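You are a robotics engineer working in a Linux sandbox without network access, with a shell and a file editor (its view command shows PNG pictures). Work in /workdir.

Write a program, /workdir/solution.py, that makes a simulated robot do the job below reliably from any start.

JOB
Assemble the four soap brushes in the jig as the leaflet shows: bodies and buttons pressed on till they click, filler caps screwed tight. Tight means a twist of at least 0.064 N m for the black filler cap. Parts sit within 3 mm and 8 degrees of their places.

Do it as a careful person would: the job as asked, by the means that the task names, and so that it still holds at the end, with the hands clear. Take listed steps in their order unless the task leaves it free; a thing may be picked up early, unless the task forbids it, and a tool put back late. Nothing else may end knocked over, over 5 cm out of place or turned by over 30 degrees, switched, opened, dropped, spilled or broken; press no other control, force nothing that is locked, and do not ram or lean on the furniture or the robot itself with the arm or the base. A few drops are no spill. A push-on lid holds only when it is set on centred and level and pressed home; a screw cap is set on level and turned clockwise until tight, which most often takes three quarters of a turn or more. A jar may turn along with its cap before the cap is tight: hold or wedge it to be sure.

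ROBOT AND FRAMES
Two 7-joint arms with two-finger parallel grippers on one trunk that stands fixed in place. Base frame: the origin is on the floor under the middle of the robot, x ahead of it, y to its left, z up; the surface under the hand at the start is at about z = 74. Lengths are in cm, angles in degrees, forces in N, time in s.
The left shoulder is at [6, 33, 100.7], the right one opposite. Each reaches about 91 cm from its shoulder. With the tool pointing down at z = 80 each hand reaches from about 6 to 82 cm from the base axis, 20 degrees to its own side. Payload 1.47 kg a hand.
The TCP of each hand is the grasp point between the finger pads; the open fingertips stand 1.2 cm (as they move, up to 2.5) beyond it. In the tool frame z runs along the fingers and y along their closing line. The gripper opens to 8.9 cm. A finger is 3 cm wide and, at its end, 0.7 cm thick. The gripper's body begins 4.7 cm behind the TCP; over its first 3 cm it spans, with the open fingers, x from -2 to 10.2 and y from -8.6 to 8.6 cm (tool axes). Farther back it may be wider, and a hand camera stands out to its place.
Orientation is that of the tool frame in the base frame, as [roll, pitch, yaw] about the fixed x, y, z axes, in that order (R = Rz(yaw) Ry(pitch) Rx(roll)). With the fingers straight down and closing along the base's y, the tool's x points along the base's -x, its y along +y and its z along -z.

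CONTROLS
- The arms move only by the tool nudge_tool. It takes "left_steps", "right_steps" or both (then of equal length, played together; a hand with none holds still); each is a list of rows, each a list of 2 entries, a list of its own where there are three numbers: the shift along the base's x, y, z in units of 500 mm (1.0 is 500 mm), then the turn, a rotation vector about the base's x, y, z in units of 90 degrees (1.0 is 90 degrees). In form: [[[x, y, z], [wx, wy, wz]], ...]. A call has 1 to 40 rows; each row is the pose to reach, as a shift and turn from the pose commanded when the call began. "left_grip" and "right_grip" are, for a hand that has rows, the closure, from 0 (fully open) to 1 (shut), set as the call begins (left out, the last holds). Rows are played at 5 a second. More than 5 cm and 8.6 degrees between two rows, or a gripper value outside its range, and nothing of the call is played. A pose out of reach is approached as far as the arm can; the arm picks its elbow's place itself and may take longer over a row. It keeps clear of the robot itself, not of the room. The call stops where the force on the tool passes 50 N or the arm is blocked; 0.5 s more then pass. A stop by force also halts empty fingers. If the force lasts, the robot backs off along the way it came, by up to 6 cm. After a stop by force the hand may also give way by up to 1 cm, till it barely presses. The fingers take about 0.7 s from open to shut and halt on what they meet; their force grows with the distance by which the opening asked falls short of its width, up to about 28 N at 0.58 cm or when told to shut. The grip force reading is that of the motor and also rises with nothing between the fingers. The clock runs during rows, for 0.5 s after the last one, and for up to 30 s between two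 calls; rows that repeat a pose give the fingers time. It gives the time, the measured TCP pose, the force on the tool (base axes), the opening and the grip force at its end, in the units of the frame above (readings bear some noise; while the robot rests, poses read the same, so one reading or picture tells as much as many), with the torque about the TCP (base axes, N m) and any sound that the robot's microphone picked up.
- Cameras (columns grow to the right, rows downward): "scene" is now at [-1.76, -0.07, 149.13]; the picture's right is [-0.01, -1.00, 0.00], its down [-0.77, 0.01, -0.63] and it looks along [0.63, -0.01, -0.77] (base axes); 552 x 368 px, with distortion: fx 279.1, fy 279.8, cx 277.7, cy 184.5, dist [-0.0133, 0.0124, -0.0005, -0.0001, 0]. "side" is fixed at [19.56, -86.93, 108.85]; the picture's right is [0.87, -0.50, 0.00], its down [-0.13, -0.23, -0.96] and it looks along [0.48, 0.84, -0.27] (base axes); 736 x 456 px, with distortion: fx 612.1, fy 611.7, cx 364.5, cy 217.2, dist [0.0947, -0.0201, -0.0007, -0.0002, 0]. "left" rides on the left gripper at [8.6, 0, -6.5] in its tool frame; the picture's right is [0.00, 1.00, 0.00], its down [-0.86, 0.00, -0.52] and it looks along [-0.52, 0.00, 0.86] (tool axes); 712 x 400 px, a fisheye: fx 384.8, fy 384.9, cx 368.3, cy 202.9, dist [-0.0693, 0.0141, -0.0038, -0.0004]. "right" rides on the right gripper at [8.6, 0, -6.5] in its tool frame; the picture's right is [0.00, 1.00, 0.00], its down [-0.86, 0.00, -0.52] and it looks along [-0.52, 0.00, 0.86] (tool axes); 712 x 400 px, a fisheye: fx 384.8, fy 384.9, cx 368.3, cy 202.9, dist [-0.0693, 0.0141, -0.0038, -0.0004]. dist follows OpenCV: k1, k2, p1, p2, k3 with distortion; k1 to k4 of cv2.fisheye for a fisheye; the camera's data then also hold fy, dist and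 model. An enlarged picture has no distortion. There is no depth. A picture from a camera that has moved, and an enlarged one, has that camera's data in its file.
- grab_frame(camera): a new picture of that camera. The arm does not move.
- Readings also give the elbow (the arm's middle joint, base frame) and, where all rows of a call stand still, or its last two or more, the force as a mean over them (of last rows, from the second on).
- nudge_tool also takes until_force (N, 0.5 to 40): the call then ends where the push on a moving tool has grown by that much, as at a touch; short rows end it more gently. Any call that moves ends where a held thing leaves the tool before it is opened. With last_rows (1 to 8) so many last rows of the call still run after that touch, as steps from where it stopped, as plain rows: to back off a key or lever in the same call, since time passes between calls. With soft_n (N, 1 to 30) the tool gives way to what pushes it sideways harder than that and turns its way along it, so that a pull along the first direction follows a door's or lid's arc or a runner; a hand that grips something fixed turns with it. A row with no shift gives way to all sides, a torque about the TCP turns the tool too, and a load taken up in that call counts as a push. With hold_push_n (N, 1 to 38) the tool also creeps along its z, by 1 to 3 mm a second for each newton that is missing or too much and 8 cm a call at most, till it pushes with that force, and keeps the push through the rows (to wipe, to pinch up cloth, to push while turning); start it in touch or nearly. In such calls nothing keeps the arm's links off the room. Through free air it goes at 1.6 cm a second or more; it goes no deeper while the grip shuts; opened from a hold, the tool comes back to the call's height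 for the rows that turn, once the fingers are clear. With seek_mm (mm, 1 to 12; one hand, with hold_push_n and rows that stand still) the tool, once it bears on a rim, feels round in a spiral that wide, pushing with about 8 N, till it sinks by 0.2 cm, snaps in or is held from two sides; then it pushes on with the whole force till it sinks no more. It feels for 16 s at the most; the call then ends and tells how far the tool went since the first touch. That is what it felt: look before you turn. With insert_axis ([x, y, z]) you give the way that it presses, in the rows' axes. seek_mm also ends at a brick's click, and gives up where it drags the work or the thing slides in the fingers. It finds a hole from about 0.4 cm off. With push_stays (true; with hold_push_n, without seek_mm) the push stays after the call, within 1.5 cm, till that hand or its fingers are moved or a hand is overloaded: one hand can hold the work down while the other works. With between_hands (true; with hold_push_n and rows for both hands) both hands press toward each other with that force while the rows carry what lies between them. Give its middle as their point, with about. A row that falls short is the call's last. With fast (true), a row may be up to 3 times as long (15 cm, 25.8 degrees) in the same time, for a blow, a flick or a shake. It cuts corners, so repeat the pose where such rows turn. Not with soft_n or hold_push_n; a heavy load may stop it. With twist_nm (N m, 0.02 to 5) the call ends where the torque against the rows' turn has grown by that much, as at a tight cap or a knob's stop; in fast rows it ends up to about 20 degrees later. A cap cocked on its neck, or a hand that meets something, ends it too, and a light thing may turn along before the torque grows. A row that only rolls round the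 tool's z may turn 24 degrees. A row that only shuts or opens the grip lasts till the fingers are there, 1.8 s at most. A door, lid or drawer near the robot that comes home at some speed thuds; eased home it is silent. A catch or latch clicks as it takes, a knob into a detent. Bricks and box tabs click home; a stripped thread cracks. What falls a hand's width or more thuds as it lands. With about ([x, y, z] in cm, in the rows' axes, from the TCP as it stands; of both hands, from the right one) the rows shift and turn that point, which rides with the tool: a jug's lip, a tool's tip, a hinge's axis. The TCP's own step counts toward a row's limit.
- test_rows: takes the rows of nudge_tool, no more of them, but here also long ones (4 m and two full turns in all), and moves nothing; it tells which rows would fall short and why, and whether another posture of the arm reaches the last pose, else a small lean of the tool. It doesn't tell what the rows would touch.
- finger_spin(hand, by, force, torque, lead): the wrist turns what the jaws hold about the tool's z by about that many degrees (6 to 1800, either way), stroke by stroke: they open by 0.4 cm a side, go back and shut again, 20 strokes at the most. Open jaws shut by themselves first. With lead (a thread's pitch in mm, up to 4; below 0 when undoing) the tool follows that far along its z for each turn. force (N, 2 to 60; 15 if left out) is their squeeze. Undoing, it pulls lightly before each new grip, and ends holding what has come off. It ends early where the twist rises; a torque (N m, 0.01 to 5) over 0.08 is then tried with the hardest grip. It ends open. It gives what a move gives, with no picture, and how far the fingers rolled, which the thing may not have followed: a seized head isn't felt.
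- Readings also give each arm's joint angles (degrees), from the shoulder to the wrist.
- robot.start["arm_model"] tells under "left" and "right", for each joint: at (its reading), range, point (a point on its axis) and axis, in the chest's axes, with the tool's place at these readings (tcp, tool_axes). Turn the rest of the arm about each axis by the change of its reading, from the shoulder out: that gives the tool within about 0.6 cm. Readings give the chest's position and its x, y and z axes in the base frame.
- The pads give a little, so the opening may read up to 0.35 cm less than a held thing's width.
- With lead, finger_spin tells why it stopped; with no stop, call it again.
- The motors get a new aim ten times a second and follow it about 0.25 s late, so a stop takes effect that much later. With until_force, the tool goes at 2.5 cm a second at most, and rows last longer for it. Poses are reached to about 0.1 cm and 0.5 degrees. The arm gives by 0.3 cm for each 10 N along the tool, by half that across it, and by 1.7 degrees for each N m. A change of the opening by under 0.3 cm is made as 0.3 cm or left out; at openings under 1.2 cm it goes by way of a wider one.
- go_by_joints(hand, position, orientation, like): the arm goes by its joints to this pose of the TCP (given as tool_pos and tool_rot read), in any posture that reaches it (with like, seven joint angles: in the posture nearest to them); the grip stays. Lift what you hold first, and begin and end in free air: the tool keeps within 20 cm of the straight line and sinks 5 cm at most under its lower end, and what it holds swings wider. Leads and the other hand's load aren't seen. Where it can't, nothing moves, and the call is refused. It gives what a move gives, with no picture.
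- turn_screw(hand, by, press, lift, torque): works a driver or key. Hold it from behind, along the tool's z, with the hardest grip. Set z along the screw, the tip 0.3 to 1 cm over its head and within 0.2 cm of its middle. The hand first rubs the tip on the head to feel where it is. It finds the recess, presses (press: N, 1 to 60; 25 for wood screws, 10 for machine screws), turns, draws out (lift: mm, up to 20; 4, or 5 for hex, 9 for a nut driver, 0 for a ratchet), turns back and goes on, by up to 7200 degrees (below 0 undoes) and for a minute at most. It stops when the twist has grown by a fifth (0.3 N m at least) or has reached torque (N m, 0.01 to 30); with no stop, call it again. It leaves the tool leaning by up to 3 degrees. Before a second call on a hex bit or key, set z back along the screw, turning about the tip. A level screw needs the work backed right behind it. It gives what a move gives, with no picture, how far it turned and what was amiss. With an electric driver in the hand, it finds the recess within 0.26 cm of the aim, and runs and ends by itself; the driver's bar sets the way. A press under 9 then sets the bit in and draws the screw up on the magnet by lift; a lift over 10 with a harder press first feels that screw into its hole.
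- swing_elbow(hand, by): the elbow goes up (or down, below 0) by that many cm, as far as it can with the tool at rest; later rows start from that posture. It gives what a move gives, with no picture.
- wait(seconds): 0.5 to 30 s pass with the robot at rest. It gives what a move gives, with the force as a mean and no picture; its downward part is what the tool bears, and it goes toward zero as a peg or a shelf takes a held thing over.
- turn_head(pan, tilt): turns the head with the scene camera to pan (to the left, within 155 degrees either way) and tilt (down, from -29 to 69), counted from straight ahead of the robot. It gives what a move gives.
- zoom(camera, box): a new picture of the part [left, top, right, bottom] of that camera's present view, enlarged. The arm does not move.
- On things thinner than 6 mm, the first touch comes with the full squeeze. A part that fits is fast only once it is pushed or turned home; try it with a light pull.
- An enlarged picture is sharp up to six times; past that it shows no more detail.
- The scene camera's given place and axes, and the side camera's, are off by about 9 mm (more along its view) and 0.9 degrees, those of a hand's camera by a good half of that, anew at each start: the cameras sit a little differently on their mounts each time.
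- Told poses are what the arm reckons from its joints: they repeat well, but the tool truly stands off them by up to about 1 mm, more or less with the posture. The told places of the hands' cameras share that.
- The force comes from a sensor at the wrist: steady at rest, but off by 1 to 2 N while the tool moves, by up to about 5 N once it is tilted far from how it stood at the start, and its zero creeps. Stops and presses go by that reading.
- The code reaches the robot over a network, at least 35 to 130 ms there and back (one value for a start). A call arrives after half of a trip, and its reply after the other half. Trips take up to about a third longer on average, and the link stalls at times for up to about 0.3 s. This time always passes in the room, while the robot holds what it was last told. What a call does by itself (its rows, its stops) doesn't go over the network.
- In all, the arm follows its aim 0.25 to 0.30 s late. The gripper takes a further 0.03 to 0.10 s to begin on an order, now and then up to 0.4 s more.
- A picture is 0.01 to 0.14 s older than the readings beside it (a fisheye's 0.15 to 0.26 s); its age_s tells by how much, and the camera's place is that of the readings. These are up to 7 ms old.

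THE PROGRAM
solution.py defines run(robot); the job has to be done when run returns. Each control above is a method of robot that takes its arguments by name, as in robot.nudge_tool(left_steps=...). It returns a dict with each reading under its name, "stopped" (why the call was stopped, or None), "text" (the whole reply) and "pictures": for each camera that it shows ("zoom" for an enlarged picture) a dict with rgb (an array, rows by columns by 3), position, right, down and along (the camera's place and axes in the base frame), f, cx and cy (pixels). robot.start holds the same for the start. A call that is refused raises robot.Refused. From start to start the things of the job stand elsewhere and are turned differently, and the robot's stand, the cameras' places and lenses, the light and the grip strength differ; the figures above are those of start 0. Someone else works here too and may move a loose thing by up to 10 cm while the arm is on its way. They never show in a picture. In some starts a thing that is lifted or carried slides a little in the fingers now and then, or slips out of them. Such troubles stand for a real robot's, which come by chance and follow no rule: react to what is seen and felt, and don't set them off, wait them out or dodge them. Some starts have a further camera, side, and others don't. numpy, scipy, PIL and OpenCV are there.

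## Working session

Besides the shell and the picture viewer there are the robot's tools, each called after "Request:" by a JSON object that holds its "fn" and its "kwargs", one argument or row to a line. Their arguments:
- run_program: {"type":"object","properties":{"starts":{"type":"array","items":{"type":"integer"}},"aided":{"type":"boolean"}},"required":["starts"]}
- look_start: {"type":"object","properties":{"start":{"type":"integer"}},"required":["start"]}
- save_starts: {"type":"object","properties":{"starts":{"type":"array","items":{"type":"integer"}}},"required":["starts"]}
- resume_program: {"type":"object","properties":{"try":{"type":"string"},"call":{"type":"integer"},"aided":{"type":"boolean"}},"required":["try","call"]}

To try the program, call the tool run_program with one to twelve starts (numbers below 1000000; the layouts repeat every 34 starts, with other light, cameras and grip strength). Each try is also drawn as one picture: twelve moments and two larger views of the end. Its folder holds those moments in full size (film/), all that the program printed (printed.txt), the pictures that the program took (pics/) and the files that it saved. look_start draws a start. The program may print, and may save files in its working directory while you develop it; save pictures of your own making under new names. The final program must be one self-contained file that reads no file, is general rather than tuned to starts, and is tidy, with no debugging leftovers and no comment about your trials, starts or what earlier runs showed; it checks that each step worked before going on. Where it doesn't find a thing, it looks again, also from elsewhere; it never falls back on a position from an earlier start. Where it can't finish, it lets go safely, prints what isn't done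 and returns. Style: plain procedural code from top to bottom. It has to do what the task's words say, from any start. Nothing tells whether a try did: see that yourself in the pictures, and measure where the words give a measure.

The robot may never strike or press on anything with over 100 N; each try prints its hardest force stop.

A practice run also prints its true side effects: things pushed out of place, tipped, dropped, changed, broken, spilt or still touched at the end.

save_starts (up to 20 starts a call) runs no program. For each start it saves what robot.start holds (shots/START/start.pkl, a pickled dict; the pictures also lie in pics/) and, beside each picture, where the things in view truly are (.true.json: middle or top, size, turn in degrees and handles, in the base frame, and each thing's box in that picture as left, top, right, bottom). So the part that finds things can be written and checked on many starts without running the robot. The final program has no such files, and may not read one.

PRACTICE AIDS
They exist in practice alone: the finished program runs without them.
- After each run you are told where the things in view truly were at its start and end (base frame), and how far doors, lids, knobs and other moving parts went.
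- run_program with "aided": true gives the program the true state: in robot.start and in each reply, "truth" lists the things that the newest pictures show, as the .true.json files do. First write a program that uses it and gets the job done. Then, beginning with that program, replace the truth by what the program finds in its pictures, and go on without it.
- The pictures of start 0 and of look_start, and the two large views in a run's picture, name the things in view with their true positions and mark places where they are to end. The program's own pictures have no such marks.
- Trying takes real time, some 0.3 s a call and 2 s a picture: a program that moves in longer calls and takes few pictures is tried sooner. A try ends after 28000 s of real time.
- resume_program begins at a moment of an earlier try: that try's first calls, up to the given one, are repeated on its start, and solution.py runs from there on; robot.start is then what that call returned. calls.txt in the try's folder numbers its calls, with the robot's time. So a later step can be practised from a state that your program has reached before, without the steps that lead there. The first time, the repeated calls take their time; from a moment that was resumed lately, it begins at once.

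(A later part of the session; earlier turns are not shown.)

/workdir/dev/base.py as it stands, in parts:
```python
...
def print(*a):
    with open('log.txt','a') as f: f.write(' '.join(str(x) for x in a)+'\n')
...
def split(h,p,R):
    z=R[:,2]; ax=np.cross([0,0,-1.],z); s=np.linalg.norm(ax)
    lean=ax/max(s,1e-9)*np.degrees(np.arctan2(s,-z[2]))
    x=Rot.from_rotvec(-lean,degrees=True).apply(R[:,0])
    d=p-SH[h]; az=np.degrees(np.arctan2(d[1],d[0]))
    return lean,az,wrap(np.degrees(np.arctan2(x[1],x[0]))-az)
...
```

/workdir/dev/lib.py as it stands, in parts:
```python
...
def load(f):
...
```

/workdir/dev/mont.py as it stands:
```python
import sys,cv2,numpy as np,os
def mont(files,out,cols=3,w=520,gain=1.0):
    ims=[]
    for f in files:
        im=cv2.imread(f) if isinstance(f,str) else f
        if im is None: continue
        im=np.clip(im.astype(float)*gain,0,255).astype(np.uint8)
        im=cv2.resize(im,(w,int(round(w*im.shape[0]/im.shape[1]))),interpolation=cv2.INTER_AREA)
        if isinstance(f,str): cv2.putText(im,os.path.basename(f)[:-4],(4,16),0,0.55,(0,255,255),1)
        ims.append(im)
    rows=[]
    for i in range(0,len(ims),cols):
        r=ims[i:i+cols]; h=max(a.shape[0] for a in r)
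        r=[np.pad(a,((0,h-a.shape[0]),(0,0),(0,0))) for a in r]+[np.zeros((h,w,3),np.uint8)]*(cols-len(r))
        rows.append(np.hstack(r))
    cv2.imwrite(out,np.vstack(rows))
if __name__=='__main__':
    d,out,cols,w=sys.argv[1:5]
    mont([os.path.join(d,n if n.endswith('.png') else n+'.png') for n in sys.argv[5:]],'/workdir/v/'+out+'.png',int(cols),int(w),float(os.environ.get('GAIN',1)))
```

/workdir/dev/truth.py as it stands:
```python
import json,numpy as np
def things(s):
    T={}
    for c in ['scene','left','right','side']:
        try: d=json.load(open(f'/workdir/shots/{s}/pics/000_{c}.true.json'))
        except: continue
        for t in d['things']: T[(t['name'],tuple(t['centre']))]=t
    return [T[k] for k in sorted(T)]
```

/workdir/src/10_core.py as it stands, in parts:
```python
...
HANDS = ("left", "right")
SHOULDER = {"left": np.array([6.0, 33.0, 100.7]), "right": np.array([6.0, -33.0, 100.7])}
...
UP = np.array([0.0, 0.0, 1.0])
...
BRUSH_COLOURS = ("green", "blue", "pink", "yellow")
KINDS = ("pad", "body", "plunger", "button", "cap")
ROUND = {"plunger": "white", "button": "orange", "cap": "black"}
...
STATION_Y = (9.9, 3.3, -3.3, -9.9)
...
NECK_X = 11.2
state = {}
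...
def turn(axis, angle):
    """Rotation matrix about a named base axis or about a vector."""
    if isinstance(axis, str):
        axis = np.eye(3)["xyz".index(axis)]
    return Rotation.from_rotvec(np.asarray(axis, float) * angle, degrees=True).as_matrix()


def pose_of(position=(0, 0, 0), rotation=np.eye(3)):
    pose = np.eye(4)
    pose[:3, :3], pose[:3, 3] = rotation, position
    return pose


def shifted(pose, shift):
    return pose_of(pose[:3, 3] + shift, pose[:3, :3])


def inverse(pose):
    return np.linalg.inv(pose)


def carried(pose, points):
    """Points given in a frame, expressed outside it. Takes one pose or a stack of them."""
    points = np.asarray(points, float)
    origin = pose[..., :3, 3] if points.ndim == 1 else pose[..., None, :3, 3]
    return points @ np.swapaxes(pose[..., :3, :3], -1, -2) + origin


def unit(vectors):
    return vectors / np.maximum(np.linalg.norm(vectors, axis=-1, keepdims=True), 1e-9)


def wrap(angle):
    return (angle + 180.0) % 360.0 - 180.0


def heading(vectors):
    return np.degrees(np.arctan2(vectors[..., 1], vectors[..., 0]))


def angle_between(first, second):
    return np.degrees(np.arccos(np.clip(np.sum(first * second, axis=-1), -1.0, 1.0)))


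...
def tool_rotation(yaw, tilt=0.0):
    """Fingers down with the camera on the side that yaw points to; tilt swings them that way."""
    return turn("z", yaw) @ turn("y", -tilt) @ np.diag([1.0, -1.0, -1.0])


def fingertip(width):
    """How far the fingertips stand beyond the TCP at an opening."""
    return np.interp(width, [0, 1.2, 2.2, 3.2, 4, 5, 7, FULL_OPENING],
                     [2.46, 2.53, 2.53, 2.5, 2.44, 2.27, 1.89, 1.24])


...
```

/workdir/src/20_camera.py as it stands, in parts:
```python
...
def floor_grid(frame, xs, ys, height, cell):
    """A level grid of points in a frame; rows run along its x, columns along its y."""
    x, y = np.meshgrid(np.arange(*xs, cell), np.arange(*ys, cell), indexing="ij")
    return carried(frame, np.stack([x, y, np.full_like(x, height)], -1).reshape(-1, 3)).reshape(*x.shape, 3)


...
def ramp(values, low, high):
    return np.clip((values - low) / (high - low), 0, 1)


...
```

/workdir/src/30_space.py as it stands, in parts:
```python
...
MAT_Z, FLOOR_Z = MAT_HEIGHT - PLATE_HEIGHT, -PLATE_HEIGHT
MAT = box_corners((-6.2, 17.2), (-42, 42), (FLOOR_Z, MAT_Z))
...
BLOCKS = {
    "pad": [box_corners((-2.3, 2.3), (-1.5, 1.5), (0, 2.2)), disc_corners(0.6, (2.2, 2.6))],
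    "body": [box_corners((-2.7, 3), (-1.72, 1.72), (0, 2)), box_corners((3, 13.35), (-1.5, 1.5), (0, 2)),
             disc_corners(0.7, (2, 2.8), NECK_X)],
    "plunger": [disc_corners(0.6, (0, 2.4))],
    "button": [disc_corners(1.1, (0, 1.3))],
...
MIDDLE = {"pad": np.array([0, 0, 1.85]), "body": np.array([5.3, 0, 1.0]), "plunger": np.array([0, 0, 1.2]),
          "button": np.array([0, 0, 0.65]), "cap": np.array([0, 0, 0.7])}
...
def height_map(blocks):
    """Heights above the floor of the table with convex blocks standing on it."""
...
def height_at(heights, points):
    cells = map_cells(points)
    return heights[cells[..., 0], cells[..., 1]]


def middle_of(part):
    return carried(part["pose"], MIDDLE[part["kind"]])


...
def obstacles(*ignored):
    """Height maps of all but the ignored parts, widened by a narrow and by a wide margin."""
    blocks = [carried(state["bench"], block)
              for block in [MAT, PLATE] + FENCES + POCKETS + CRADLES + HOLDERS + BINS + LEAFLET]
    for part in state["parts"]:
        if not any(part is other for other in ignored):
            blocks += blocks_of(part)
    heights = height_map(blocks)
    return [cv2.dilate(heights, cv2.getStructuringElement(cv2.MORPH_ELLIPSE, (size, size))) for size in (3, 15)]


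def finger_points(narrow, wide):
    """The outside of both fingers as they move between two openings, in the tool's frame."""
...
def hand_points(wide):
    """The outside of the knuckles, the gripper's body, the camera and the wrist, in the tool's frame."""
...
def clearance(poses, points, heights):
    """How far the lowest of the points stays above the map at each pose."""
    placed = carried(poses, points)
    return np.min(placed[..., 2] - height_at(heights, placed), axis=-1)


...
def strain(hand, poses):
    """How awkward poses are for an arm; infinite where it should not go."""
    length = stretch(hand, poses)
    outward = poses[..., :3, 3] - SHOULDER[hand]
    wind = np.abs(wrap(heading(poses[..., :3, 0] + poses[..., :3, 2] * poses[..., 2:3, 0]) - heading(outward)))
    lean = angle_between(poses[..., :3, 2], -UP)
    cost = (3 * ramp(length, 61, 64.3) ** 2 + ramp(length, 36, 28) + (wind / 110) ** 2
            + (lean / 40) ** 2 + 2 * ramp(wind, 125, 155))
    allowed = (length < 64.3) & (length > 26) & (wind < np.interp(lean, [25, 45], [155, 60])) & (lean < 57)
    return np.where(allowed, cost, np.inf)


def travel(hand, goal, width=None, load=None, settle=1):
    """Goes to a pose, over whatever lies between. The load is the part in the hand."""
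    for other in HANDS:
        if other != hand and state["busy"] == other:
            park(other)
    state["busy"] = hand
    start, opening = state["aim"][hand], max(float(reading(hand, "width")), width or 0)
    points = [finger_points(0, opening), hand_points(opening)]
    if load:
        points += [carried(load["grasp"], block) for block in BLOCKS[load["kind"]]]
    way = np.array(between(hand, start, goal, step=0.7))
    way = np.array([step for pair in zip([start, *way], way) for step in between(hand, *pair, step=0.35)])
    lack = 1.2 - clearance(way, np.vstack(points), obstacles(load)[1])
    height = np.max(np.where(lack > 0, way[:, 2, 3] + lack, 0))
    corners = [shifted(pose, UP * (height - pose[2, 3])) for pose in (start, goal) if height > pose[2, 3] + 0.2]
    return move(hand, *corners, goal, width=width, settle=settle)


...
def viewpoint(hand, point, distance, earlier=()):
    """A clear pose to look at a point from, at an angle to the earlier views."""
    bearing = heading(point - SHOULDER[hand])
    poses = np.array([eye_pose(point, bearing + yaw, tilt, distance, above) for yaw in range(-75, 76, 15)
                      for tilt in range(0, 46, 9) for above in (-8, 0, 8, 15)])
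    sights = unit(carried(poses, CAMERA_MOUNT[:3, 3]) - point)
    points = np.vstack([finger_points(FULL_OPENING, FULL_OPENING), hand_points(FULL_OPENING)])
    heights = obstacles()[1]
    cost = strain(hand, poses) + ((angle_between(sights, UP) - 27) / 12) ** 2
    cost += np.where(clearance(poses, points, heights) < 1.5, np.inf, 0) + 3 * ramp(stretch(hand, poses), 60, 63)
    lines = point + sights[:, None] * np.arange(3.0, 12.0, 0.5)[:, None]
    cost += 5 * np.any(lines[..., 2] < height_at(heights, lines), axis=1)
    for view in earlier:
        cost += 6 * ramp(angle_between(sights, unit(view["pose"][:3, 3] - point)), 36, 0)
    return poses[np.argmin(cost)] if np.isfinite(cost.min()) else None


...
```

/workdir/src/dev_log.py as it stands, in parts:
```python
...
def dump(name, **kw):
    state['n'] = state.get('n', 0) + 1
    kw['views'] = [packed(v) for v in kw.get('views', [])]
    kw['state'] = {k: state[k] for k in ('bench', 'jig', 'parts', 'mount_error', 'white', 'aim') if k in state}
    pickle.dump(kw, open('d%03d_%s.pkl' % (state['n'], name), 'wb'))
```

```bash
cd /workdir && python - <<'EOF'
def sub(f,a,b,n=1):
    s=open(f).read(); assert a in s,(f,a); open(f,'w').write(s.replace(a,b) if n==0 else s.replace(a,b,n))
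f='src/30_space.py'
sub(f,'''widened by a narrow and by a wide margin."""''','''widened by a narrow, a middling and a wide margin."""''')
sub(f,'for size in (3, 15)]','for size in (3, 9, 17)]')
sub(f,'''    lack = 1.2 - clearance(way, np.vstack(points), obstacles(load)[1])
''','''    heights = obstacles(load)[2]
    if np.linalg.norm(goal[:2, 3] - start[:2, 3]) > 5:
        heights = np.maximum(heights, state["bench"][2, 3] + MAT_Z + 2.2)
    lack = 1.2 - clearance(way, np.vstack(points), heights)
''')
sub(f,'heights = obstacles()[1]\n','heights = np.maximum(obstacles()[2], state["bench"][2, 3] + MAT_Z + 2)\n')
EOF
cat > src/50_plan.py <<'EOF'


# ---------------------------------------------------------------- choosing how to hold a part
# A hold is a pose of the tool in a part's frame. A grip names the point that is held, the hand's
# spin about the part, the width there, and how much worse than the best grip it is.

GRIPS = {
    "pad": [((0, 0, 1.85), 0, 3.0, 0.0), ((0, 0, 1.85), 90, 4.6, 0.5)],
    "body": [((x, 0, 1.2), spin, width, cost) for x, width, cost in ((0, 3.4, 0.0), (4.8, 2.7, 1.5), (10.6, 3.0, 2.5))
             for spin in (0, 180)],
    "plunger": [((0, 0, 1.8), 0, 1.2, 0.0), ((0, 0, 1.2), 0, 1.2, 0.7)],
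    "button": [((0, 0, 0.65), 0, 2.2, 0.0)],
    "cap": [((0, 0, 0.7), 0, 2.17, 0.0)],
}
SPINS = {kind: np.array([pose_of(rotation=turn("z", spin)) for spin in range(0, 360, step)])
         for kind, step in zip(KINDS, (180, 360, 15, 15, 15))}
SEATS = {"pad": (0, 0, 0), "body": (0, 0, 2.2), "plunger": (0, 0, 2.6), "button": (0, 0, 4.15), "cap": (NECK_X, 0, 4.2)}
FINGER_GAP = 0.9
STROKE = 90


def seat_of(hand, kind, station):
    """Where a part belongs, in one hand's reckoning."""
    return state["jig"][hand] @ pose_of(np.add(SEATS[kind], [0, STATION_Y[station], 0]))


def holds_of(kind):
    """All holds on a kind of part, with the widths that they grip and how insecure they are."""
    tilts = range(-20, 56, 5) if kind == "body" else [*range(-180, -60, 10), *range(-60, 60, 5), *range(60, 180, 10)]
    holds, widths, costs = [], [], []
    for point, spin, width, cost in GRIPS[kind]:
        for tilt in tilts:
            rotation = tool_rotation(spin, tilt)
            for across in (0, -0.6, 0.6, -0.9, 0.9, -1.2, 1.2):
                for depth in (0.15, 0.3, 0.42, 0.6):
                    holds.append(pose_of(point - rotation @ [across, 0, fingertip(width) - depth], rotation))
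                    widths.append(width)
                    costs.append(cost + 0.35 * abs(across) + 2.5 * ramp(min(depth, 1.5 - abs(across)), 0.65, 0.1) ** 2)
    return np.array(holds), np.array(widths), np.array(costs)


def pose_costs(hand, poses, widths, maps, own_map):
    """How awkward and cramped poses are; one row for each hold. The hand must also clear the part itself."""
    costs = strain(hand, poses)
    for width in set(widths):
        for index in np.array_split(np.argwhere(np.isfinite(costs) & (widths == width)[:, None]), 8):
            index = tuple(index.T)
            fingers = carried(poses[index], finger_points(width, width + FINGER_GAP))
            room = [np.min(fingers[..., 2] - height_at(heights, fingers), axis=-1) for heights in maps]
            blocked = (room[0] < 0.14) | (clearance(poses[index], hand_points(width + FINGER_GAP), own_map) < 0.3)
            costs[index] += np.where(blocked, np.inf, 1.5 * (room[1] < 0.1) + 0.5 * (room[2] < 0.1))
    return costs


def pick_options(hand, part, holds, widths):
    """For each hold, the best pose to take a part with and its cost. Poses like failed ones cost more."""
    poses = part["pose"] @ SPINS[part["kind"]] @ holds[:, None]
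    costs = pose_costs(hand, poses, widths, obstacles(part), obstacles()[1])
    for failed_hand, failed in part["failed"]:
        costs += 3 * (failed_hand == hand) * ramp(np.sum(poses[..., :3, :3] * failed[:3, :3], axis=(-1, -2)), 2.5, 3)
    return poses[np.arange(len(holds)), costs.argmin(1)], costs.min(1)


def seat_options(hand, part, seat, holds, widths):
    """For each hold, the best spin of a part on its seat and its cost. A cap needs room for a stroke."""
    kind = part["kind"]
    poses = shifted(seat, UP * (0.5 if kind == "plunger" else 0)) @ SPINS[kind] @ holds[:, None]
    maps = obstacles(part)
    costs = pose_costs(hand, poses, widths, maps, maps[1])
    if kind == "cap":
        costs = np.mean([np.roll(costs, step, 1) for step in range(STROKE // 15 + 1)], axis=0)
    return SPINS[kind][costs.argmin(1)], costs.min(1)


def lean_cost(kind, lean):
    """The cost of letting a part go at a lean: it must fall upright, else on its side, else on its head."""
    safe = {"pad": 22, "body": 6, "plunger": 11}.get(kind, 31)
    return np.min([np.where(np.abs(lean - rest) <= limit, cost + np.abs(lean - rest) / 10, np.inf)
                   for rest, limit, cost in ((0, safe, 0), (90, 16, 9), (180, 6, 18))], axis=0)


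def resting_options(kind, holds, widths):
    """For each hold, the tool's best tilt for setting the part down on the table, and its cost."""
    tilts, costs = np.arange(-30, 56, 5), []
    for tilt in tilts:
        tool = pose_of(rotation=tool_rotation(0, tilt))
        poses = tool @ inverse(holds)
        lowest = carried(poses, np.vstack(BLOCKS[kind]))[..., 2].min(1)
        tips = -fingertip(widths) * np.cos(np.radians(tilt)) - 1.5 * abs(np.sin(np.radians(tilt)))
        costs.append(np.where(tips - lowest < 0.14, np.inf, (tilt / (25 if tilt < 0 else 40)) ** 2)
                     + lean_cost(kind, angle_between(poses[:, :3, 2], UP)))
    return tilts[np.argmin(costs, axis=0)], np.min(costs, axis=0)


def resting_place(hand, part, hold, width, tilt, seat_costs):
    """A free place on the table that suits this hand and the one that takes the part on. Gives pose and cost."""
    kind, bench = part["kind"], state["bench"]
    corners = np.vstack(BLOCKS[kind] + [MIDDLE[kind]])
    spots = floor_grid(bench, (-25, -11, ), (-24, 25), FLOOR_Z, 4).reshape(-1, 1, 3)
    poses = np.array([pose_of(rotation=tool_rotation(yaw, tilt)) for yaw in range(0, 360, 15)]) @ inverse(hold)
    placed = carried(poses, corners)
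    poses = np.tile(poses, (len(spots), 1, 1, 1))
    poses[..., :3, 3] += spots - np.column_stack([placed[:, -1, :2], placed[..., 2].min(1)])
    maps = obstacles(part)
    costs = pose_costs(hand, poses @ hold, np.full(len(spots), width), maps, maps[2])
    crowded = cv2.dilate(maps[2], np.ones((31, 31)))
    costs += np.where(height_at(crowded, carried(poses, corners)).max(-1) > spots[..., 2] + 0.1, np.inf, 0)
    if angle_between(poses[0, 0, :3, 2], UP) > 45:
        costs += (wrap(heading(poses[..., :3, 2]) - heading(spots - SHOULDER[hand])) / 60) ** 2
    elif kind == "body":
        costs += (wrap(heading(poses[..., :3, 0]) - heading(bench[:3, 0])) / 70) ** 2
    upright = np.array([pose_of(spot + 3 * UP, tool_rotation(0)) for spot in spots[:, 0]])
    costs += np.min([seat_costs[other] + strain(other, upright) for other in HANDS], axis=0)[:, None]
    return poses[np.unravel_index(costs.argmin(), costs.shape)] @ hold, costs.min()


def plan_for(parts, station):
    """The best way to go on with one of these parts: straight to its seat, or first to a resting place."""
    kind, plans, seat_costs, picks = parts[0]["kind"], [], {}, []
    holds, widths, insecurity = holds_of(kind)
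    for hand in HANDS:
        seating = seat_options(hand, parts[0], seat_of(hand, kind, station), holds, widths)[1]
        seat_costs[hand] = np.min(seating + insecurity)
        for part in parts:
            poses, costs = pick_options(hand, part, holds, widths)
            costs += insecurity + 0.4 * (hand != state["busy"])
            best = np.argmin(costs + seating)
            plans.append({"cost": costs[best] + seating[best], "hand": hand, "part": part, "pick": poses[best],
                          "width": widths[best], "rest": None})
            picks.append((hand, part, poses, costs))
    if min(plan["cost"] for plan in plans) > 7:
        tilts, resting = resting_options(kind, holds, widths)
        for hand, part, poses, costs in picks:
            best = np.argmin(costs + resting)
            if np.isfinite(costs[best] + resting[best]):
                hold = inverse(part["pose"]) @ poses[best]
                rest, cost = resting_place(hand, part, hold, widths[best], tilts[best], seat_costs)
                plans.append({"cost": costs[best] + resting[best] + cost + 2 + 3 * part["relays"], "hand": hand,
                              "part": part, "pick": poses[best], "width": widths[best], "rest": rest})
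    plan = min(plans, key=lambda plan: plan["cost"])
    return plan if np.isfinite(plan["cost"]) else None
EOF
sed -i 's/(-25, -11, )/(-25, -11)/' src/50_plan.py
cat > dev/plan1.py <<'EOF'
from lib import *
def layout(s):
    T=things(s); parts=[]
    st=pickle.load(open(f'/workdir/shots/{s}/start.pkl','rb'))
    return T
KN={'pad':'pad','body':'body','plunger':'plunger','button':'button','cap':'cap'}
J=pickle.load(open('/workdir/dev/jigs.pkl','rb'))
for s in map(int,sys.argv[1:]):
    jig=J[s]; state.update(bench=jig,jig={h:jig for h in HANDS},parts=[],busy=None)
    ground=height_map([carried(jig,MAT)])
    for t in things(s):
        k=t['name'].split()[-1]
        if k not in KN: continue
        c=np.array(t['centre']); R=turn('z',t['yaw']+90)
        if t['tilt']:
            m=carried(inverse(jig),c); d=np.array([[-1,0,0],[1,0,0],[0,-1,0],[0,1,0]])[np.argmin([m[0]+6.2,17.2-m[0],m[1]+42,42-m[1]])]
            R=turn(np.cross(UP,d),t['tilt'])@R
        mid={'pad':[0,0,1.3],'body':[5.35,0,1.4]}.get(k,MIDDLE[k])
        state['parts'].append({'kind':k,'colour':ROUND.get(k,t['name'].split()[0]),'pose':pose_of(c-R@mid,R),'placed':False,'measured':True,'failed':[],'relays':0})
    print('start',s,'jig',jig[:2,3])
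    for k in KINDS:
        for station in range(4):
            c=ROUND.get(k,BRUSH_COLOURS[station]); ps=[p for p in state['parts'] if p['kind']==k and p['colour']==c and not p['placed']]
            part=None; txt=''
            for step in range(4):
                if not ps: break
                t=time.time(); plan=plan_for(ps,station)
                if plan is None: txt+=' NONE %s'%[(middle_of(p),angle_between(p['pose'][:3,2],UP).round()) for p in ps]; part=ps[0]; break
                part=plan['part']; h=plan['hand']; state['busy']=h; hold=inverse(part['pose'])@plan['pick']
                txt+=' %s[%.1f] at(%.0f,%.0f) lean%.0f tool%.0f w%.1f'%(h[0],plan['cost'],*middle_of(part)[:2],angle_between(part['pose'][:3,2],UP),angle_between(plan['pick'][:3,2],-UP),plan['width'])
                if plan['rest'] is None: txt+=' psi%.0f'%angle_between(hold[:3,2],-UP); break
                P=plan['rest']@inverse(hold); le=angle_between(P[:3,2],UP); r=min((0,90,180),key=lambda a:abs(a-le))
                txt+=' -> rest lean%.0f tool%.0f;'%(le,angle_between(plan['rest'][:3,2],-UP))
                if abs(le-r)>0.5: P=pose_of(P[:3,3],turn(unit(np.cross(UP,P[:3,2])),r-le)@P[:3,:3])
                P[2,3]+=jig[2,3]+FLOOR_Z-carried(P,np.vstack(BLOCKS[k]))[:,2].min(); part['pose']=P; part['relays']+=0
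            if 'rest' in txt or 'NONE' in txt or (part and plan['cost']>6): print('  ',k,station,txt,'%.1fs'%(time.time()-t))
            if part is None: part={'kind':k,'colour':c,'measured':True}; state['parts'].append(part)
            part['placed']=True; part['pose']=seat_of('left',k,station)
EOF
python - <<'EOF'
import sys; sys.path.insert(0,'/workdir/dev')
from lib import *
from collections import Counter
J={}
for s in range(24):
    B=[t for t in things(s) if 'body' in t['name'] and t['tilt']==0 and abs(t['yaw']+90)<1]
    c=Counter((round(t['centre'][0]-5.3,1),round(t['centre'][1]-19.15-6*k,1)) for t in B for k in range(4))
    st=pickle.load(open(f'/workdir/shots/{s}/start.pkl','rb'))
    print(s,[(t['name'][0],t['centre'][:2],t['yaw']) for t in things(s) if 'body' in t['name']])
EOF
```

```text
0 [('b', [66.3, 18.7], -90.0), ('g', [56.2, 31.4], 92.0), ('p', [66.3, 36.7], -90.0)]
1 [('b', [66.3, 13.7], -90.0), ('g', [66.3, 25.7], -90.0), ('p', [66.3, 31.7], -90.0)]
2 [('b', [66.3, 18.7], -90.0), ('g', [66.3, 30.7], -90.0), ('p', [59.0, 40.2], 98.0)]
3 [('b', [71.3, 33.7], -90.0), ('g', [71.3, 45.7], -90.0), ('p', [71.3, 51.7], -90.0)]
4 [('b', [61.3, 33.7], -90.0), ('g', [61.3, 45.7], -90.0), ('p', [61.3, 51.7], -90.0)]
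5 [('b', [66.3, 23.7], -90.0), ('g', [66.3, 35.7], -90.0), ('p', [57.9, 44.9], 90.0)]
6 [('b', [61.4, 18.7], -90.0), ('g', [61.4, 30.7], -90.0), ('p', [61.4, 36.7], -90.0)]
7 [('b', [62.9, 28.8], 99.0), ('g', [66.3, 40.7], -90.0), ('p', [61.7, 47.2], -99.0)]
8 [('b', [56.3, 23.7], -90.0), ('g', [54.9, 34.9], -87.0), ('p', [56.3, 41.7], -90.0)]
9 [('b', [61.3, 18.7], -90.0), ('g', [65.5, 30.8], -92.0), ('p', [61.3, 36.7], -90.0)]
10 [('b', [61.3, 28.7], -90.0), ('g', [61.3, 40.7], -90.0), ('p', [61.3, 46.7], -90.0)]
11 [('b', [66.3, 23.7], -90.0), ('g', [66.3, 35.7], -90.0), ('p', [66.3, 41.7], -90.0)]
12 [('b', [71.3, 33.7], -90.0), ('g', [71.3, 45.7], -90.0), ('p', [71.3, 51.7], -90.0)]
13 [('b', [61.3, 28.7], -90.0), ('g', [61.3, 40.7], -90.0), ('p', [60.6, 50.4], -92.0)]
14 [('b', [61.4, 18.7], -90.0), ('g', [61.4, 30.7], -90.0), ('p', [61.4, 36.7], -90.0)]
15 [('b', [66.3, 18.7], -90.0), ('g', [66.3, 30.7], -90.0), ('p', [61.7, 38.7], -79.0)]
16 [('b', [66.4, 13.7], -90.0), ('g', [66.4, 25.7], -90.0), ('p', [60.6, 32.8], -73.0)]
17 [('b', [61.3, 28.7], -90.0), ('g', [61.3, 40.7], -90.0), ('p', [61.3, 46.7], -90.0)]
18 [('b', [61.3, 33.7], -90.0), ('g', [61.3, 45.7], -90.0), ('p', [62.0, 52.2], -102.0)]
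19 [('b', [71.3, 28.7], -90.0), ('g', [71.3, 40.7], -90.0), ('p', [71.3, 46.7], -90.0)]
20 [('b', [56.4, 18.7], -90.0), ('g', [56.4, 30.7], -90.0), ('p', [56.4, 36.7], -90.0)]
21 [('b', [61.3, 18.7], -90.0), ('g', [48.7, 26.5], -175.0), ('p', [61.3, 36.7], -90.0)]
22 [('b', [61.3, 13.7], -90.0), ('g', [61.3, 25.7], -90.0), ('p', [61.3, 31.7], -90.0)]
23 [('b', [66.3, 28.7], -90.0), ('g', [66.3, 40.7], -90.0), ('p', [66.3, 46.7], -90.0)]
```

```bash
cd /workdir && python - <<'EOF'
import sys; sys.path.insert(0,'/workdir/dev')
from lib import *
J={}
for s in range(24):
    for t in things(s):
        if 'body' in t['name'] and t['yaw']==-90:
            dy={'b':19.15,'g':31.15,'p':37.15}[t['name'][0]]
            J[s]=pose_of([t['centre'][0]-5.3,t['centre'][1]-dy,76.1]); break
pickle.dump(J,open('dev/jigs.pkl','wb'))
EOF
(python dev/plan1.py 0 1 2 3 4 5 6 7 8 9 10 11 > /tmp/t1.txt 2>&1 &) ; timeout 560 python dev/plan1.py 12 13 14 15 16 17 18 19 20 21 22 23 > /tmp/t2.txt 2>&1; sleep 10; cat /tmp/t1.txt /tmp/t2.txt | cut -c1-260
```

```text
start 0 jig [61.   -0.45]
   body 0  l[5.3] at(56,31) lean0 tool0 w2.7 -> rest lean0 tool0; l[0.8] at(36,-20) lean0 tool0 w3.4 psi0 0.3s
start 1 jig [61.   -5.45]
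   pad 1  r[13.6] at(80,-24) lean23 tool47 w4.6 -> rest lean15 tool55; l[0.6] at(48,18) lean0 tool0 w3.0 psi0 0.3s
start 2 jig [61.   -0.45]
start 3 jig [66.   14.55]
   pad 0  r[6.8] at(77,-29) lean19 tool49 w3.0 psi50 0.3s
   pad 1  r[7.3] at(88,-5) lean0 tool55 w3.0 psi55 0.3s
start 4 jig [56.   14.55]
start 5 jig [61.    4.55]
start 6 jig [56.1  -0.45]
start 7 jig [61.    9.55]
   body 1  l[3.2] at(63,29) lean0 tool0 w3.4 -> rest lean0 tool0; l[0.8] at(36,-14) lean0 tool0 w3.4 psi0 0.3s
start 8 jig [51.    4.55]
   cap 1  l[25.3] at(41,-13) lean180 tool0 w2.2 -> rest lean180 tool0; l[25.3] at(38,-3) lean180 tool0 w2.2 -> rest lean180 tool0; l[25.3] at(38,-3) lean180 tool0 w2.2 -> rest lean180 tool0; l[25.3] at(38,-3) lean180 tool0 w2.2 -> rest lean180 tool0; 0.7s
start 9 jig [56.   -0.45]
start 10 jig [56.    9.55]
start 11 jig [61.    4.55]
start 12 jig [66.   14.55]
   pad 0  r[6.5] at(85,-29) lean15 tool33 w4.6 -> rest lean0 tool45; l[0.5] at(53,35) lean0 tool0 w3.0 psi0 0.3s
   pad 1  NONE [(array([86.8 , -2.3 , 75.85]), np.float64(0.0))] 0.3s
start 13 jig [56.    9.55]
start 14 jig [56.1  -0.45]
start 15 jig [61.   -0.45]
start 16 jig [61.1  -5.45]
start 17 jig [56.    9.55]
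start 18 jig [56.   14.55]
   plunger 3  l[9.0] at(49,-20) lean90 tool55 w1.2 -> rest lean5 tool30; l[0.4] at(43,2) lean0 tool0 w1.2 psi0 1.5s
start 19 jig [66.    9.55]
start 20 jig [51.1  -0.45]
start 21 jig [56.   -0.45]
   plunger 3  l[10.1] at(46,-14) lean90 tool55 w1.2 -> rest lean5 tool30; l[0.4] at(39,-5) lean0 tool0 w1.2 psi0 1.3s
start 22 jig [56.   -5.45]
start 23 jig [61.    9.55]
```

```bash
cd /workdir && cat > src/50_plan.py <<'EOF'


# ---------------------------------------------------------------- choosing how to hold a part
# A hold is a pose of the tool in a part's frame. A grip names the point that is held, the hand's
# spin about the part, the width there, and how much worse than the best grip it is.

GRIPS = {
    "pad": [((0, 0, 1.85), 0, 3.0, 0.0), ((0, 0, 1.85), 90, 4.6, 0.5)],
    "body": [((x, 0, 1.2), spin, width, cost) for x, width, cost in ((0, 3.4, 0.0), (4.8, 2.7, 1.5), (10.6, 3.0, 2.5))
             for spin in (0, 180)],
    "plunger": [((0, 0, 1.8), 0, 1.2, 0.0), ((0, 0, 1.2), 0, 1.2, 0.7)],
    "button": [((0, 0, 0.65), 0, 2.2, 0.0), ((0, 0, 0.4), 0, 2.2, 2.0), ((0, 0, 0.9), 0, 2.2, 2.0)],
    "cap": [((0, 0, 0.7), 0, 2.17, 0.0), ((0, 0, 0.4), 0, 2.17, 2.0), ((0, 0, 1.0), 0, 2.17, 2.0)],
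}
SPINS = {kind: np.array([pose_of(rotation=turn("z", spin)) for spin in range(0, 360, step)])
         for kind, step in zip(KINDS, (180, 360, 15, 15, 15))}
SEATS = {"pad": (0, 0, 0), "body": (0, 0, 2.2), "plunger": (0, 0, 2.6), "button": (0, 0, 4.15), "cap": (NECK_X, 0, 4.2)}
FINGER_GAP = 0.9
STROKE = 90


def seat_of(hand, kind, station):
    """Where a part belongs, in one hand's reckoning."""
    return state["jig"][hand] @ pose_of(np.add(SEATS[kind], [0, STATION_Y[station], 0]))


def holds_of(kind):
    """All holds on a kind of part, with the points and widths that they grip and how insecure they are."""
    tilts = range(-20, 56, 5) if kind == "body" else [*range(-180, -60, 10), *range(-60, 60, 5), *range(60, 180, 10)]
    holds = []
    for point, spin, width, cost in GRIPS[kind]:
        for rotation in (tool_rotation(spin, tilt) for tilt in tilts):
            for across in (0, -0.6, 0.6, -0.9, 0.9, -1.2, 1.2):
                for depth in (0.15, 0.3, 0.42, 0.6):
                    insecurity = cost + 0.35 * abs(across) + 2.5 * ramp(min(depth, 1.5 - abs(across)), 0.65, 0.1) ** 2
                    hold = pose_of(point - rotation @ [across, 0, fingertip(width) - depth], rotation)
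                    holds.append((hold, point, width, insecurity))
    return [np.array(column, float) for column in zip(*holds)]


def pose_costs(hand, poses, widths, maps, own_map, gap=FINGER_GAP):
    """How awkward and cramped poses are; one row for each hold. The hand must also clear the part itself."""
    costs = strain(hand, poses)
    for width in set(widths):
        for index in np.array_split(np.argwhere(np.isfinite(costs) & (widths == width)[:, None]), 8):
            index = tuple(index.T)
            fingers = carried(poses[index], finger_points(width, width + gap))
            room = [np.min(fingers[..., 2] - height_at(heights, fingers), axis=-1) for heights in maps]
            blocked = (room[0] < 0.14) | (clearance(poses[index], hand_points(width + gap), own_map) < 0.3)
            costs[index] += np.where(blocked, np.inf, 1.5 * (room[1] < 0.1) + 0.5 * (room[2] < 0.1))
    return costs


def pick_options(hand, part, holds, widths):
    """For each hold, the best pose to take a part with, its cost and the opening to come with.

    Poses like failed ones cost more. A pad that is hard to get at may be taken askew: the fingers turn it.
    """
    maps, own_map, poses, costs, gaps = obstacles(part), obstacles()[1], [], [], []
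    for skew in (0, 14, -14, 28, -28) if part["kind"] == "pad" else (0,):
        gap = FINGER_GAP + abs(skew) * 0.075
        poses.append(part["pose"] @ pose_of(rotation=turn("z", skew)) @ SPINS[part["kind"]] @ holds[:, None])
        costs.append(pose_costs(hand, poses[-1], widths, maps, own_map, gap) + (skew != 0) + abs(skew) / 10)
        gaps += [gap] * len(SPINS[part["kind"]])
    poses, costs = np.concatenate(poses, axis=1), np.concatenate(costs, axis=1)
    for failed_hand, failed in part["failed"]:
        costs += 3 * (failed_hand == hand) * ramp(np.sum(poses[..., :3, :3] * failed[:3, :3], axis=(-1, -2)), 2.5, 3)
    best = costs.argmin(1)
    return poses[np.arange(len(holds)), best], costs.min(1), widths + np.array(gaps)[best]


def seat_options(hand, part, seat, holds, widths):
    """For each hold, the best spin of a part on its seat and its cost. A cap needs room for a stroke."""
    kind, maps = part["kind"], obstacles(part)
    poses = shifted(seat, UP * (0.6 if kind == "plunger" else 0)) @ SPINS[kind] @ holds[:, None]
    costs = pose_costs(hand, poses, widths, maps, maps[1])
    if kind == "cap":
        costs = np.mean([np.roll(costs, step, 1) for step in range(STROKE // 15 + 1)], axis=0)
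    return SPINS[kind][costs.argmin(1)], costs.min(1)


def lean_cost(kind, lean):
    """The cost of letting a part go at a lean: it should fall upright, else on its side, else on its head."""
    safe = {"pad": 22, "body": 6, "plunger": 11}.get(kind, 31)
    return np.min([np.where(np.abs(lean - rest) <= limit, cost + np.abs(lean - rest) / 8, np.inf)
                   for rest, limit, cost in ((0, safe, 0), (90, 17, 10), (180, 6, 30))], axis=0)


def resting_options(kind, holds, widths):
    """For each hold, the tool's best tilt for setting the part down, how far it then drops, and the cost."""
    tilts, drops, costs = np.arange(-30, 56, 5), [], []
    for tilt in tilts:
        poses = pose_of(rotation=tool_rotation(0, tilt)) @ inverse(holds)
        lowest = carried(poses, np.vstack(BLOCKS[kind]))[..., 2].min(1)
        tips = -fingertip(widths) * np.cos(np.radians(tilt)) - 1.5 * abs(np.sin(np.radians(tilt)))
        drops.append(np.maximum(lowest + 0.15 - tips, 0))
        costs.append(np.where(drops[-1] > 0.45, np.inf, 8 * drops[-1] + (tilt / (25 if tilt < 0 else 40)) ** 2)
                     + lean_cost(kind, angle_between(poses[:, :3, 2], UP)))
    best = np.argmin(costs, axis=0)
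    return tilts[best], np.array(drops)[best, np.arange(len(holds))], np.min(costs, axis=0)


def resting_place(hand, part, hold, width, seat_costs):
    """A free place on the table that suits this hand and the one that takes the part on. Gives pose and cost."""
    kind, bench = part["kind"], state["bench"]
    (tilt,), (drop,), (cost,) = resting_options(kind, hold[None], np.array([width]))
    corners = np.vstack(BLOCKS[kind] + [MIDDLE[kind]])
    spots = floor_grid(bench, (-25, -11), (-24, 25), FLOOR_Z + drop, 4).reshape(-1, 1, 3)
    poses = np.array([pose_of(rotation=tool_rotation(yaw, tilt)) for yaw in range(0, 360, 15)]) @ inverse(hold)
    placed = carried(poses, corners)
    poses = np.tile(poses, (len(spots), 1, 1, 1))
    poses[..., :3, 3] += spots - np.column_stack([placed[:, -1, :2], placed[..., 2].min(1)])
    maps = obstacles(part)
    costs = cost + pose_costs(hand, poses @ hold, np.full(len(spots), width), maps, maps[2])
    crowded = cv2.dilate(maps[2], np.ones((31, 31)))
    costs += np.where(height_at(crowded, carried(poses, corners)).max(-1) > spots[..., 2] + 0.1, np.inf, 0)
    if angle_between(poses[0, 0, :3, 2], UP) > 45:
        costs += (wrap(heading(poses[..., :3, 2]) - heading(spots - SHOULDER[hand])) / 90) ** 2
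    elif kind == "body":
        costs += (wrap(heading(poses[..., :3, 0]) - heading(bench[:3, 0])) / 80) ** 2
    upright = np.array([pose_of(spot + 3 * UP, tool_rotation(0)) for spot in spots[:, 0]])
    costs += np.min([seat_costs[other] + strain(other, upright) for other in HANDS], axis=0)[:, None]
    return poses[np.unravel_index(costs.argmin(), costs.shape)] @ hold, costs.min()


def plan_for(parts, station):
    """The best way to go on with one of these parts: straight to its seat, or first to a resting place."""
    kind, plans, relays, seat_costs = parts[0]["kind"], [], [], {}
    holds, points, widths, insecurity = holds_of(kind)
    resting = resting_options(kind, holds, widths)[2]
    for hand in HANDS:
        seating = seat_options(hand, parts[0], seat_of(hand, kind, station), holds, widths)[1]
        seat_costs[hand] = np.min(seating + insecurity)
        for part in parts:
            poses, costs, openings = pick_options(hand, part, holds, widths)
            costs += insecurity + 0.4 * (hand != state["busy"])
            for direct, onward in ((True, seating), (False, resting)):
                best = np.argmin(costs + onward)
                plan = {"cost": costs[best] + direct * seating[best] if np.isfinite(onward[best]) else np.inf,
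                        "direct": direct, "hand": hand, "part": part, "pick": poses[best], "hold": holds[best],
                        "point": points[best], "width": widths[best], "opening": openings[best], "seats": seat_costs}
                (plans if direct else relays).append(plan)
    if min(plan["cost"] for plan in plans) > 7:
        for plan in (relay for relay in relays if np.isfinite(relay["cost"])):
            plan["cost"] += resting_place(plan["hand"], plan["part"], plan["hold"], plan["width"], seat_costs)[1]
            plans.append(dict(plan, cost=plan["cost"] + 2 + 3 * plan["part"]["relays"]))
    plan = min(plans, key=lambda plan: plan["cost"])
    return plan if np.isfinite(plan["cost"]) else None
EOF
python - <<'EOF'
def sub(f,a,b,n=1):
    s=open(f).read(); assert a in s,(f,a); open(f,'w').write(s.replace(a,b) if n==0 else s.replace(a,b,n))
sub('src/30_space.py','''    cost = (3 * ramp(length, 61, 64.3) ** 2 + ramp(length, 36, 28) + (wind / 110) ** 2
            + (lean / 40) ** 2 + 2 * ramp(wind, 125, 155))''','''    across = heading(outward) * (1 if hand == "right" else -1)
    cost = (3 * ramp(length, 61, 64.3) ** 2 + ramp(length, 36, 28) + (wind / 110) ** 2
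            + (lean / 40) ** 2 + 2 * ramp(wind, 125, 155) + 3 * ramp(across, 40, 70))''')
f='dev/plan1.py'
sub(f,"hold=inverse(part['pose'])@plan['pick']","hold=plan['hold']; plan['rest']=None if plan['direct'] else resting_place(h,part,hold,plan['width'],plan['seats'])[0]")
sub(f,"w%.1f'%(","w%.1f/%.1f'%("); sub(f,",plan['width'])\n",",plan['width'],plan['opening'])\n")
sub(f,"    print('start',s,","    if s==0: state['parts'].append({'kind':'cap','colour':'black','pose':pose_of([58.36,-46.16,75.4],turn('x',180)),'placed':False,'measured':True,'failed':[],'relays':0})\n    print('start',s,")
EOF
(python dev/plan1.py 0 1 3 7 8 > /tmp/t1.txt 2>&1 &) ; timeout 560 python dev/plan1.py 12 18 19 21 5 16 > /tmp/t2.txt 2>&1; sleep 5; cat /tmp/t1.txt /tmp/t2.txt | cut -c1-300
```

```text
/workdir/src/50_plan.py:139: RuntimeWarning: invalid value encountered in scalar multiply
  plan = {"cost": costs[best] + direct * seating[best] if np.isfinite(onward[best]) else np.inf,
start 0 jig [61.   -0.45]
   body 0  NONE [(array([56.25, 31.4 , 75.9 ]), np.float64(0.0))] 0.3s
   cap 2  NONE [(array([ 58.36, -46.16,  74.7 ]), np.float64(180.0))] 0.9s
start 1 jig [61.   -5.45]
   pad 1  r[11.4] at(80,-24) lean23 tool47 w3.0/6.0 psi55 0.4s
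start 3 jig [66.   14.55]
   pad 0  r[7.2] at(77,-29) lean19 tool49 w3.0/3.9 psi50 0.4s
   pad 1  r[7.4] at(88,-5) lean0 tool55 w3.0/3.9 psi55 0.3s
start 7 jig [61.    9.55]
   body 1  NONE [(array([62.95, 28.81, 75.9 ]), np.float64(0.0))] 0.3s
start 8 jig [51.    4.55]
   cap 1  NONE [(array([ 41.1, -12.6,  74.7]), np.float64(180.0))] 1.5s
/workdir/src/50_plan.py:139: RuntimeWarning: invalid value encountered in scalar multiply
  plan = {"cost": costs[best] + direct * seating[best] if np.isfinite(onward[best]) else np.inf,
start 12 jig [66.   14.55]
   pad 0  r[8.1] at(85,-29) lean15 tool43 w4.6/5.5 psi55 0.4s
   pad 1  r[10.3] at(87,-2) lean0 tool50 w3.0/6.0 psi50 0.3s
start 18 jig [56.   14.55]
   plunger 3  NONE [(array([ 48.6, -19.8,  74.6]), np.float64(90.0))] 0.9s
start 19 jig [66.    9.55]
start 21 jig [56.   -0.45]
   plunger 3  NONE [(array([ 46.5, -13.9,  74.6]), np.float64(90.0))] 1.1s
start 5 jig [61.    4.55]
start 16 jig [61.1  -5.45]
```

```bash
cd /workdir && python - <<'EOF'
s=open('src/50_plan.py').read()
s=s[:s.index('def plan_for')]+'''def plan_for(parts, station):
    """The best way to go on with one of these parts: straight to its seat, or first to a resting place."""
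    kind, plans, relays, seat_costs = parts[0]["kind"], [], [], {}
    holds, points, widths, insecurity = holds_of(kind)
    resting = resting_options(kind, holds, widths)[2]
    for hand in HANDS:
        seating = seat_options(hand, parts[0], seat_of(hand, kind, station), holds, widths)[1]
        seat_costs[hand] = np.min(seating + insecurity)
        for part in parts:
            poses, costs, openings = pick_options(hand, part, holds, widths)
            costs += insecurity + 0.4 * (hand != state["busy"])
            for found, onward in ((plans, seating), (relays, resting)):
                best = np.argmin(costs + onward)
                if np.isfinite(costs[best] + onward[best]):
                    found.append({"cost": costs[best] + (seating[best] if found is plans else 2 + 3 * part["relays"]),
                                  "direct": found is plans, "hand": hand, "part": part, "pick": poses[best],
                                  "hold": holds[best], "point": points[best], "width": widths[best],
                                  "opening": openings[best], "seat costs": seat_costs})
    if all(plan["cost"] > 7 for plan in plans):
        for plan in relays:
            plan["cost"] += resting_place(plan["hand"], plan["part"], plan["hold"], plan["width"], seat_costs)[1]
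        plans += [plan for plan in relays if np.isfinite(plan["cost"])]
    return min(plans, key=lambda plan: plan["cost"], default=None)
'''
open('src/50_plan.py','w').write(s)
EOF
sed -i "s/plan\['seats'\]/plan['seat costs']/" dev/plan1.py
(python dev/plan1.py 0 1 7 8 > /tmp/t1.txt 2>&1 &) ; timeout 560 python dev/plan1.py 12 18 21 > /tmp/t2.txt 2>&1; sleep 15; cat /tmp/t1.txt /tmp/t2.txt | cut -c1-300
```

```text
start 12 jig [66.   14.55]
   pad 0  r[6.6] at(85,-29) lean15 tool33 w4.6/5.5 -> rest lean0 tool45; l[0.4] at(53,7) lean0 tool0 w3.0/3.9 psi0 0.6s
   pad 1  l[10.6] at(87,-2) lean0 tool55 w3.0/5.0 psi55 0.4s
start 18 jig [56.   14.55]
   plunger 3  l[10.0] at(49,-20) lean90 tool55 w1.2/2.1 -> rest lean5 tool30; l[0.0] at(43,2) lean0 tool0 w1.2/2.1 psi0 1.5s
start 21 jig [56.   -0.45]
   plunger 3  l[11.0] at(46,-14) lean90 tool55 w1.2/2.1 -> rest lean5 tool30; l[0.1] at(43,7) lean0 tool0 w1.2/2.1 psi0 1.5s
```

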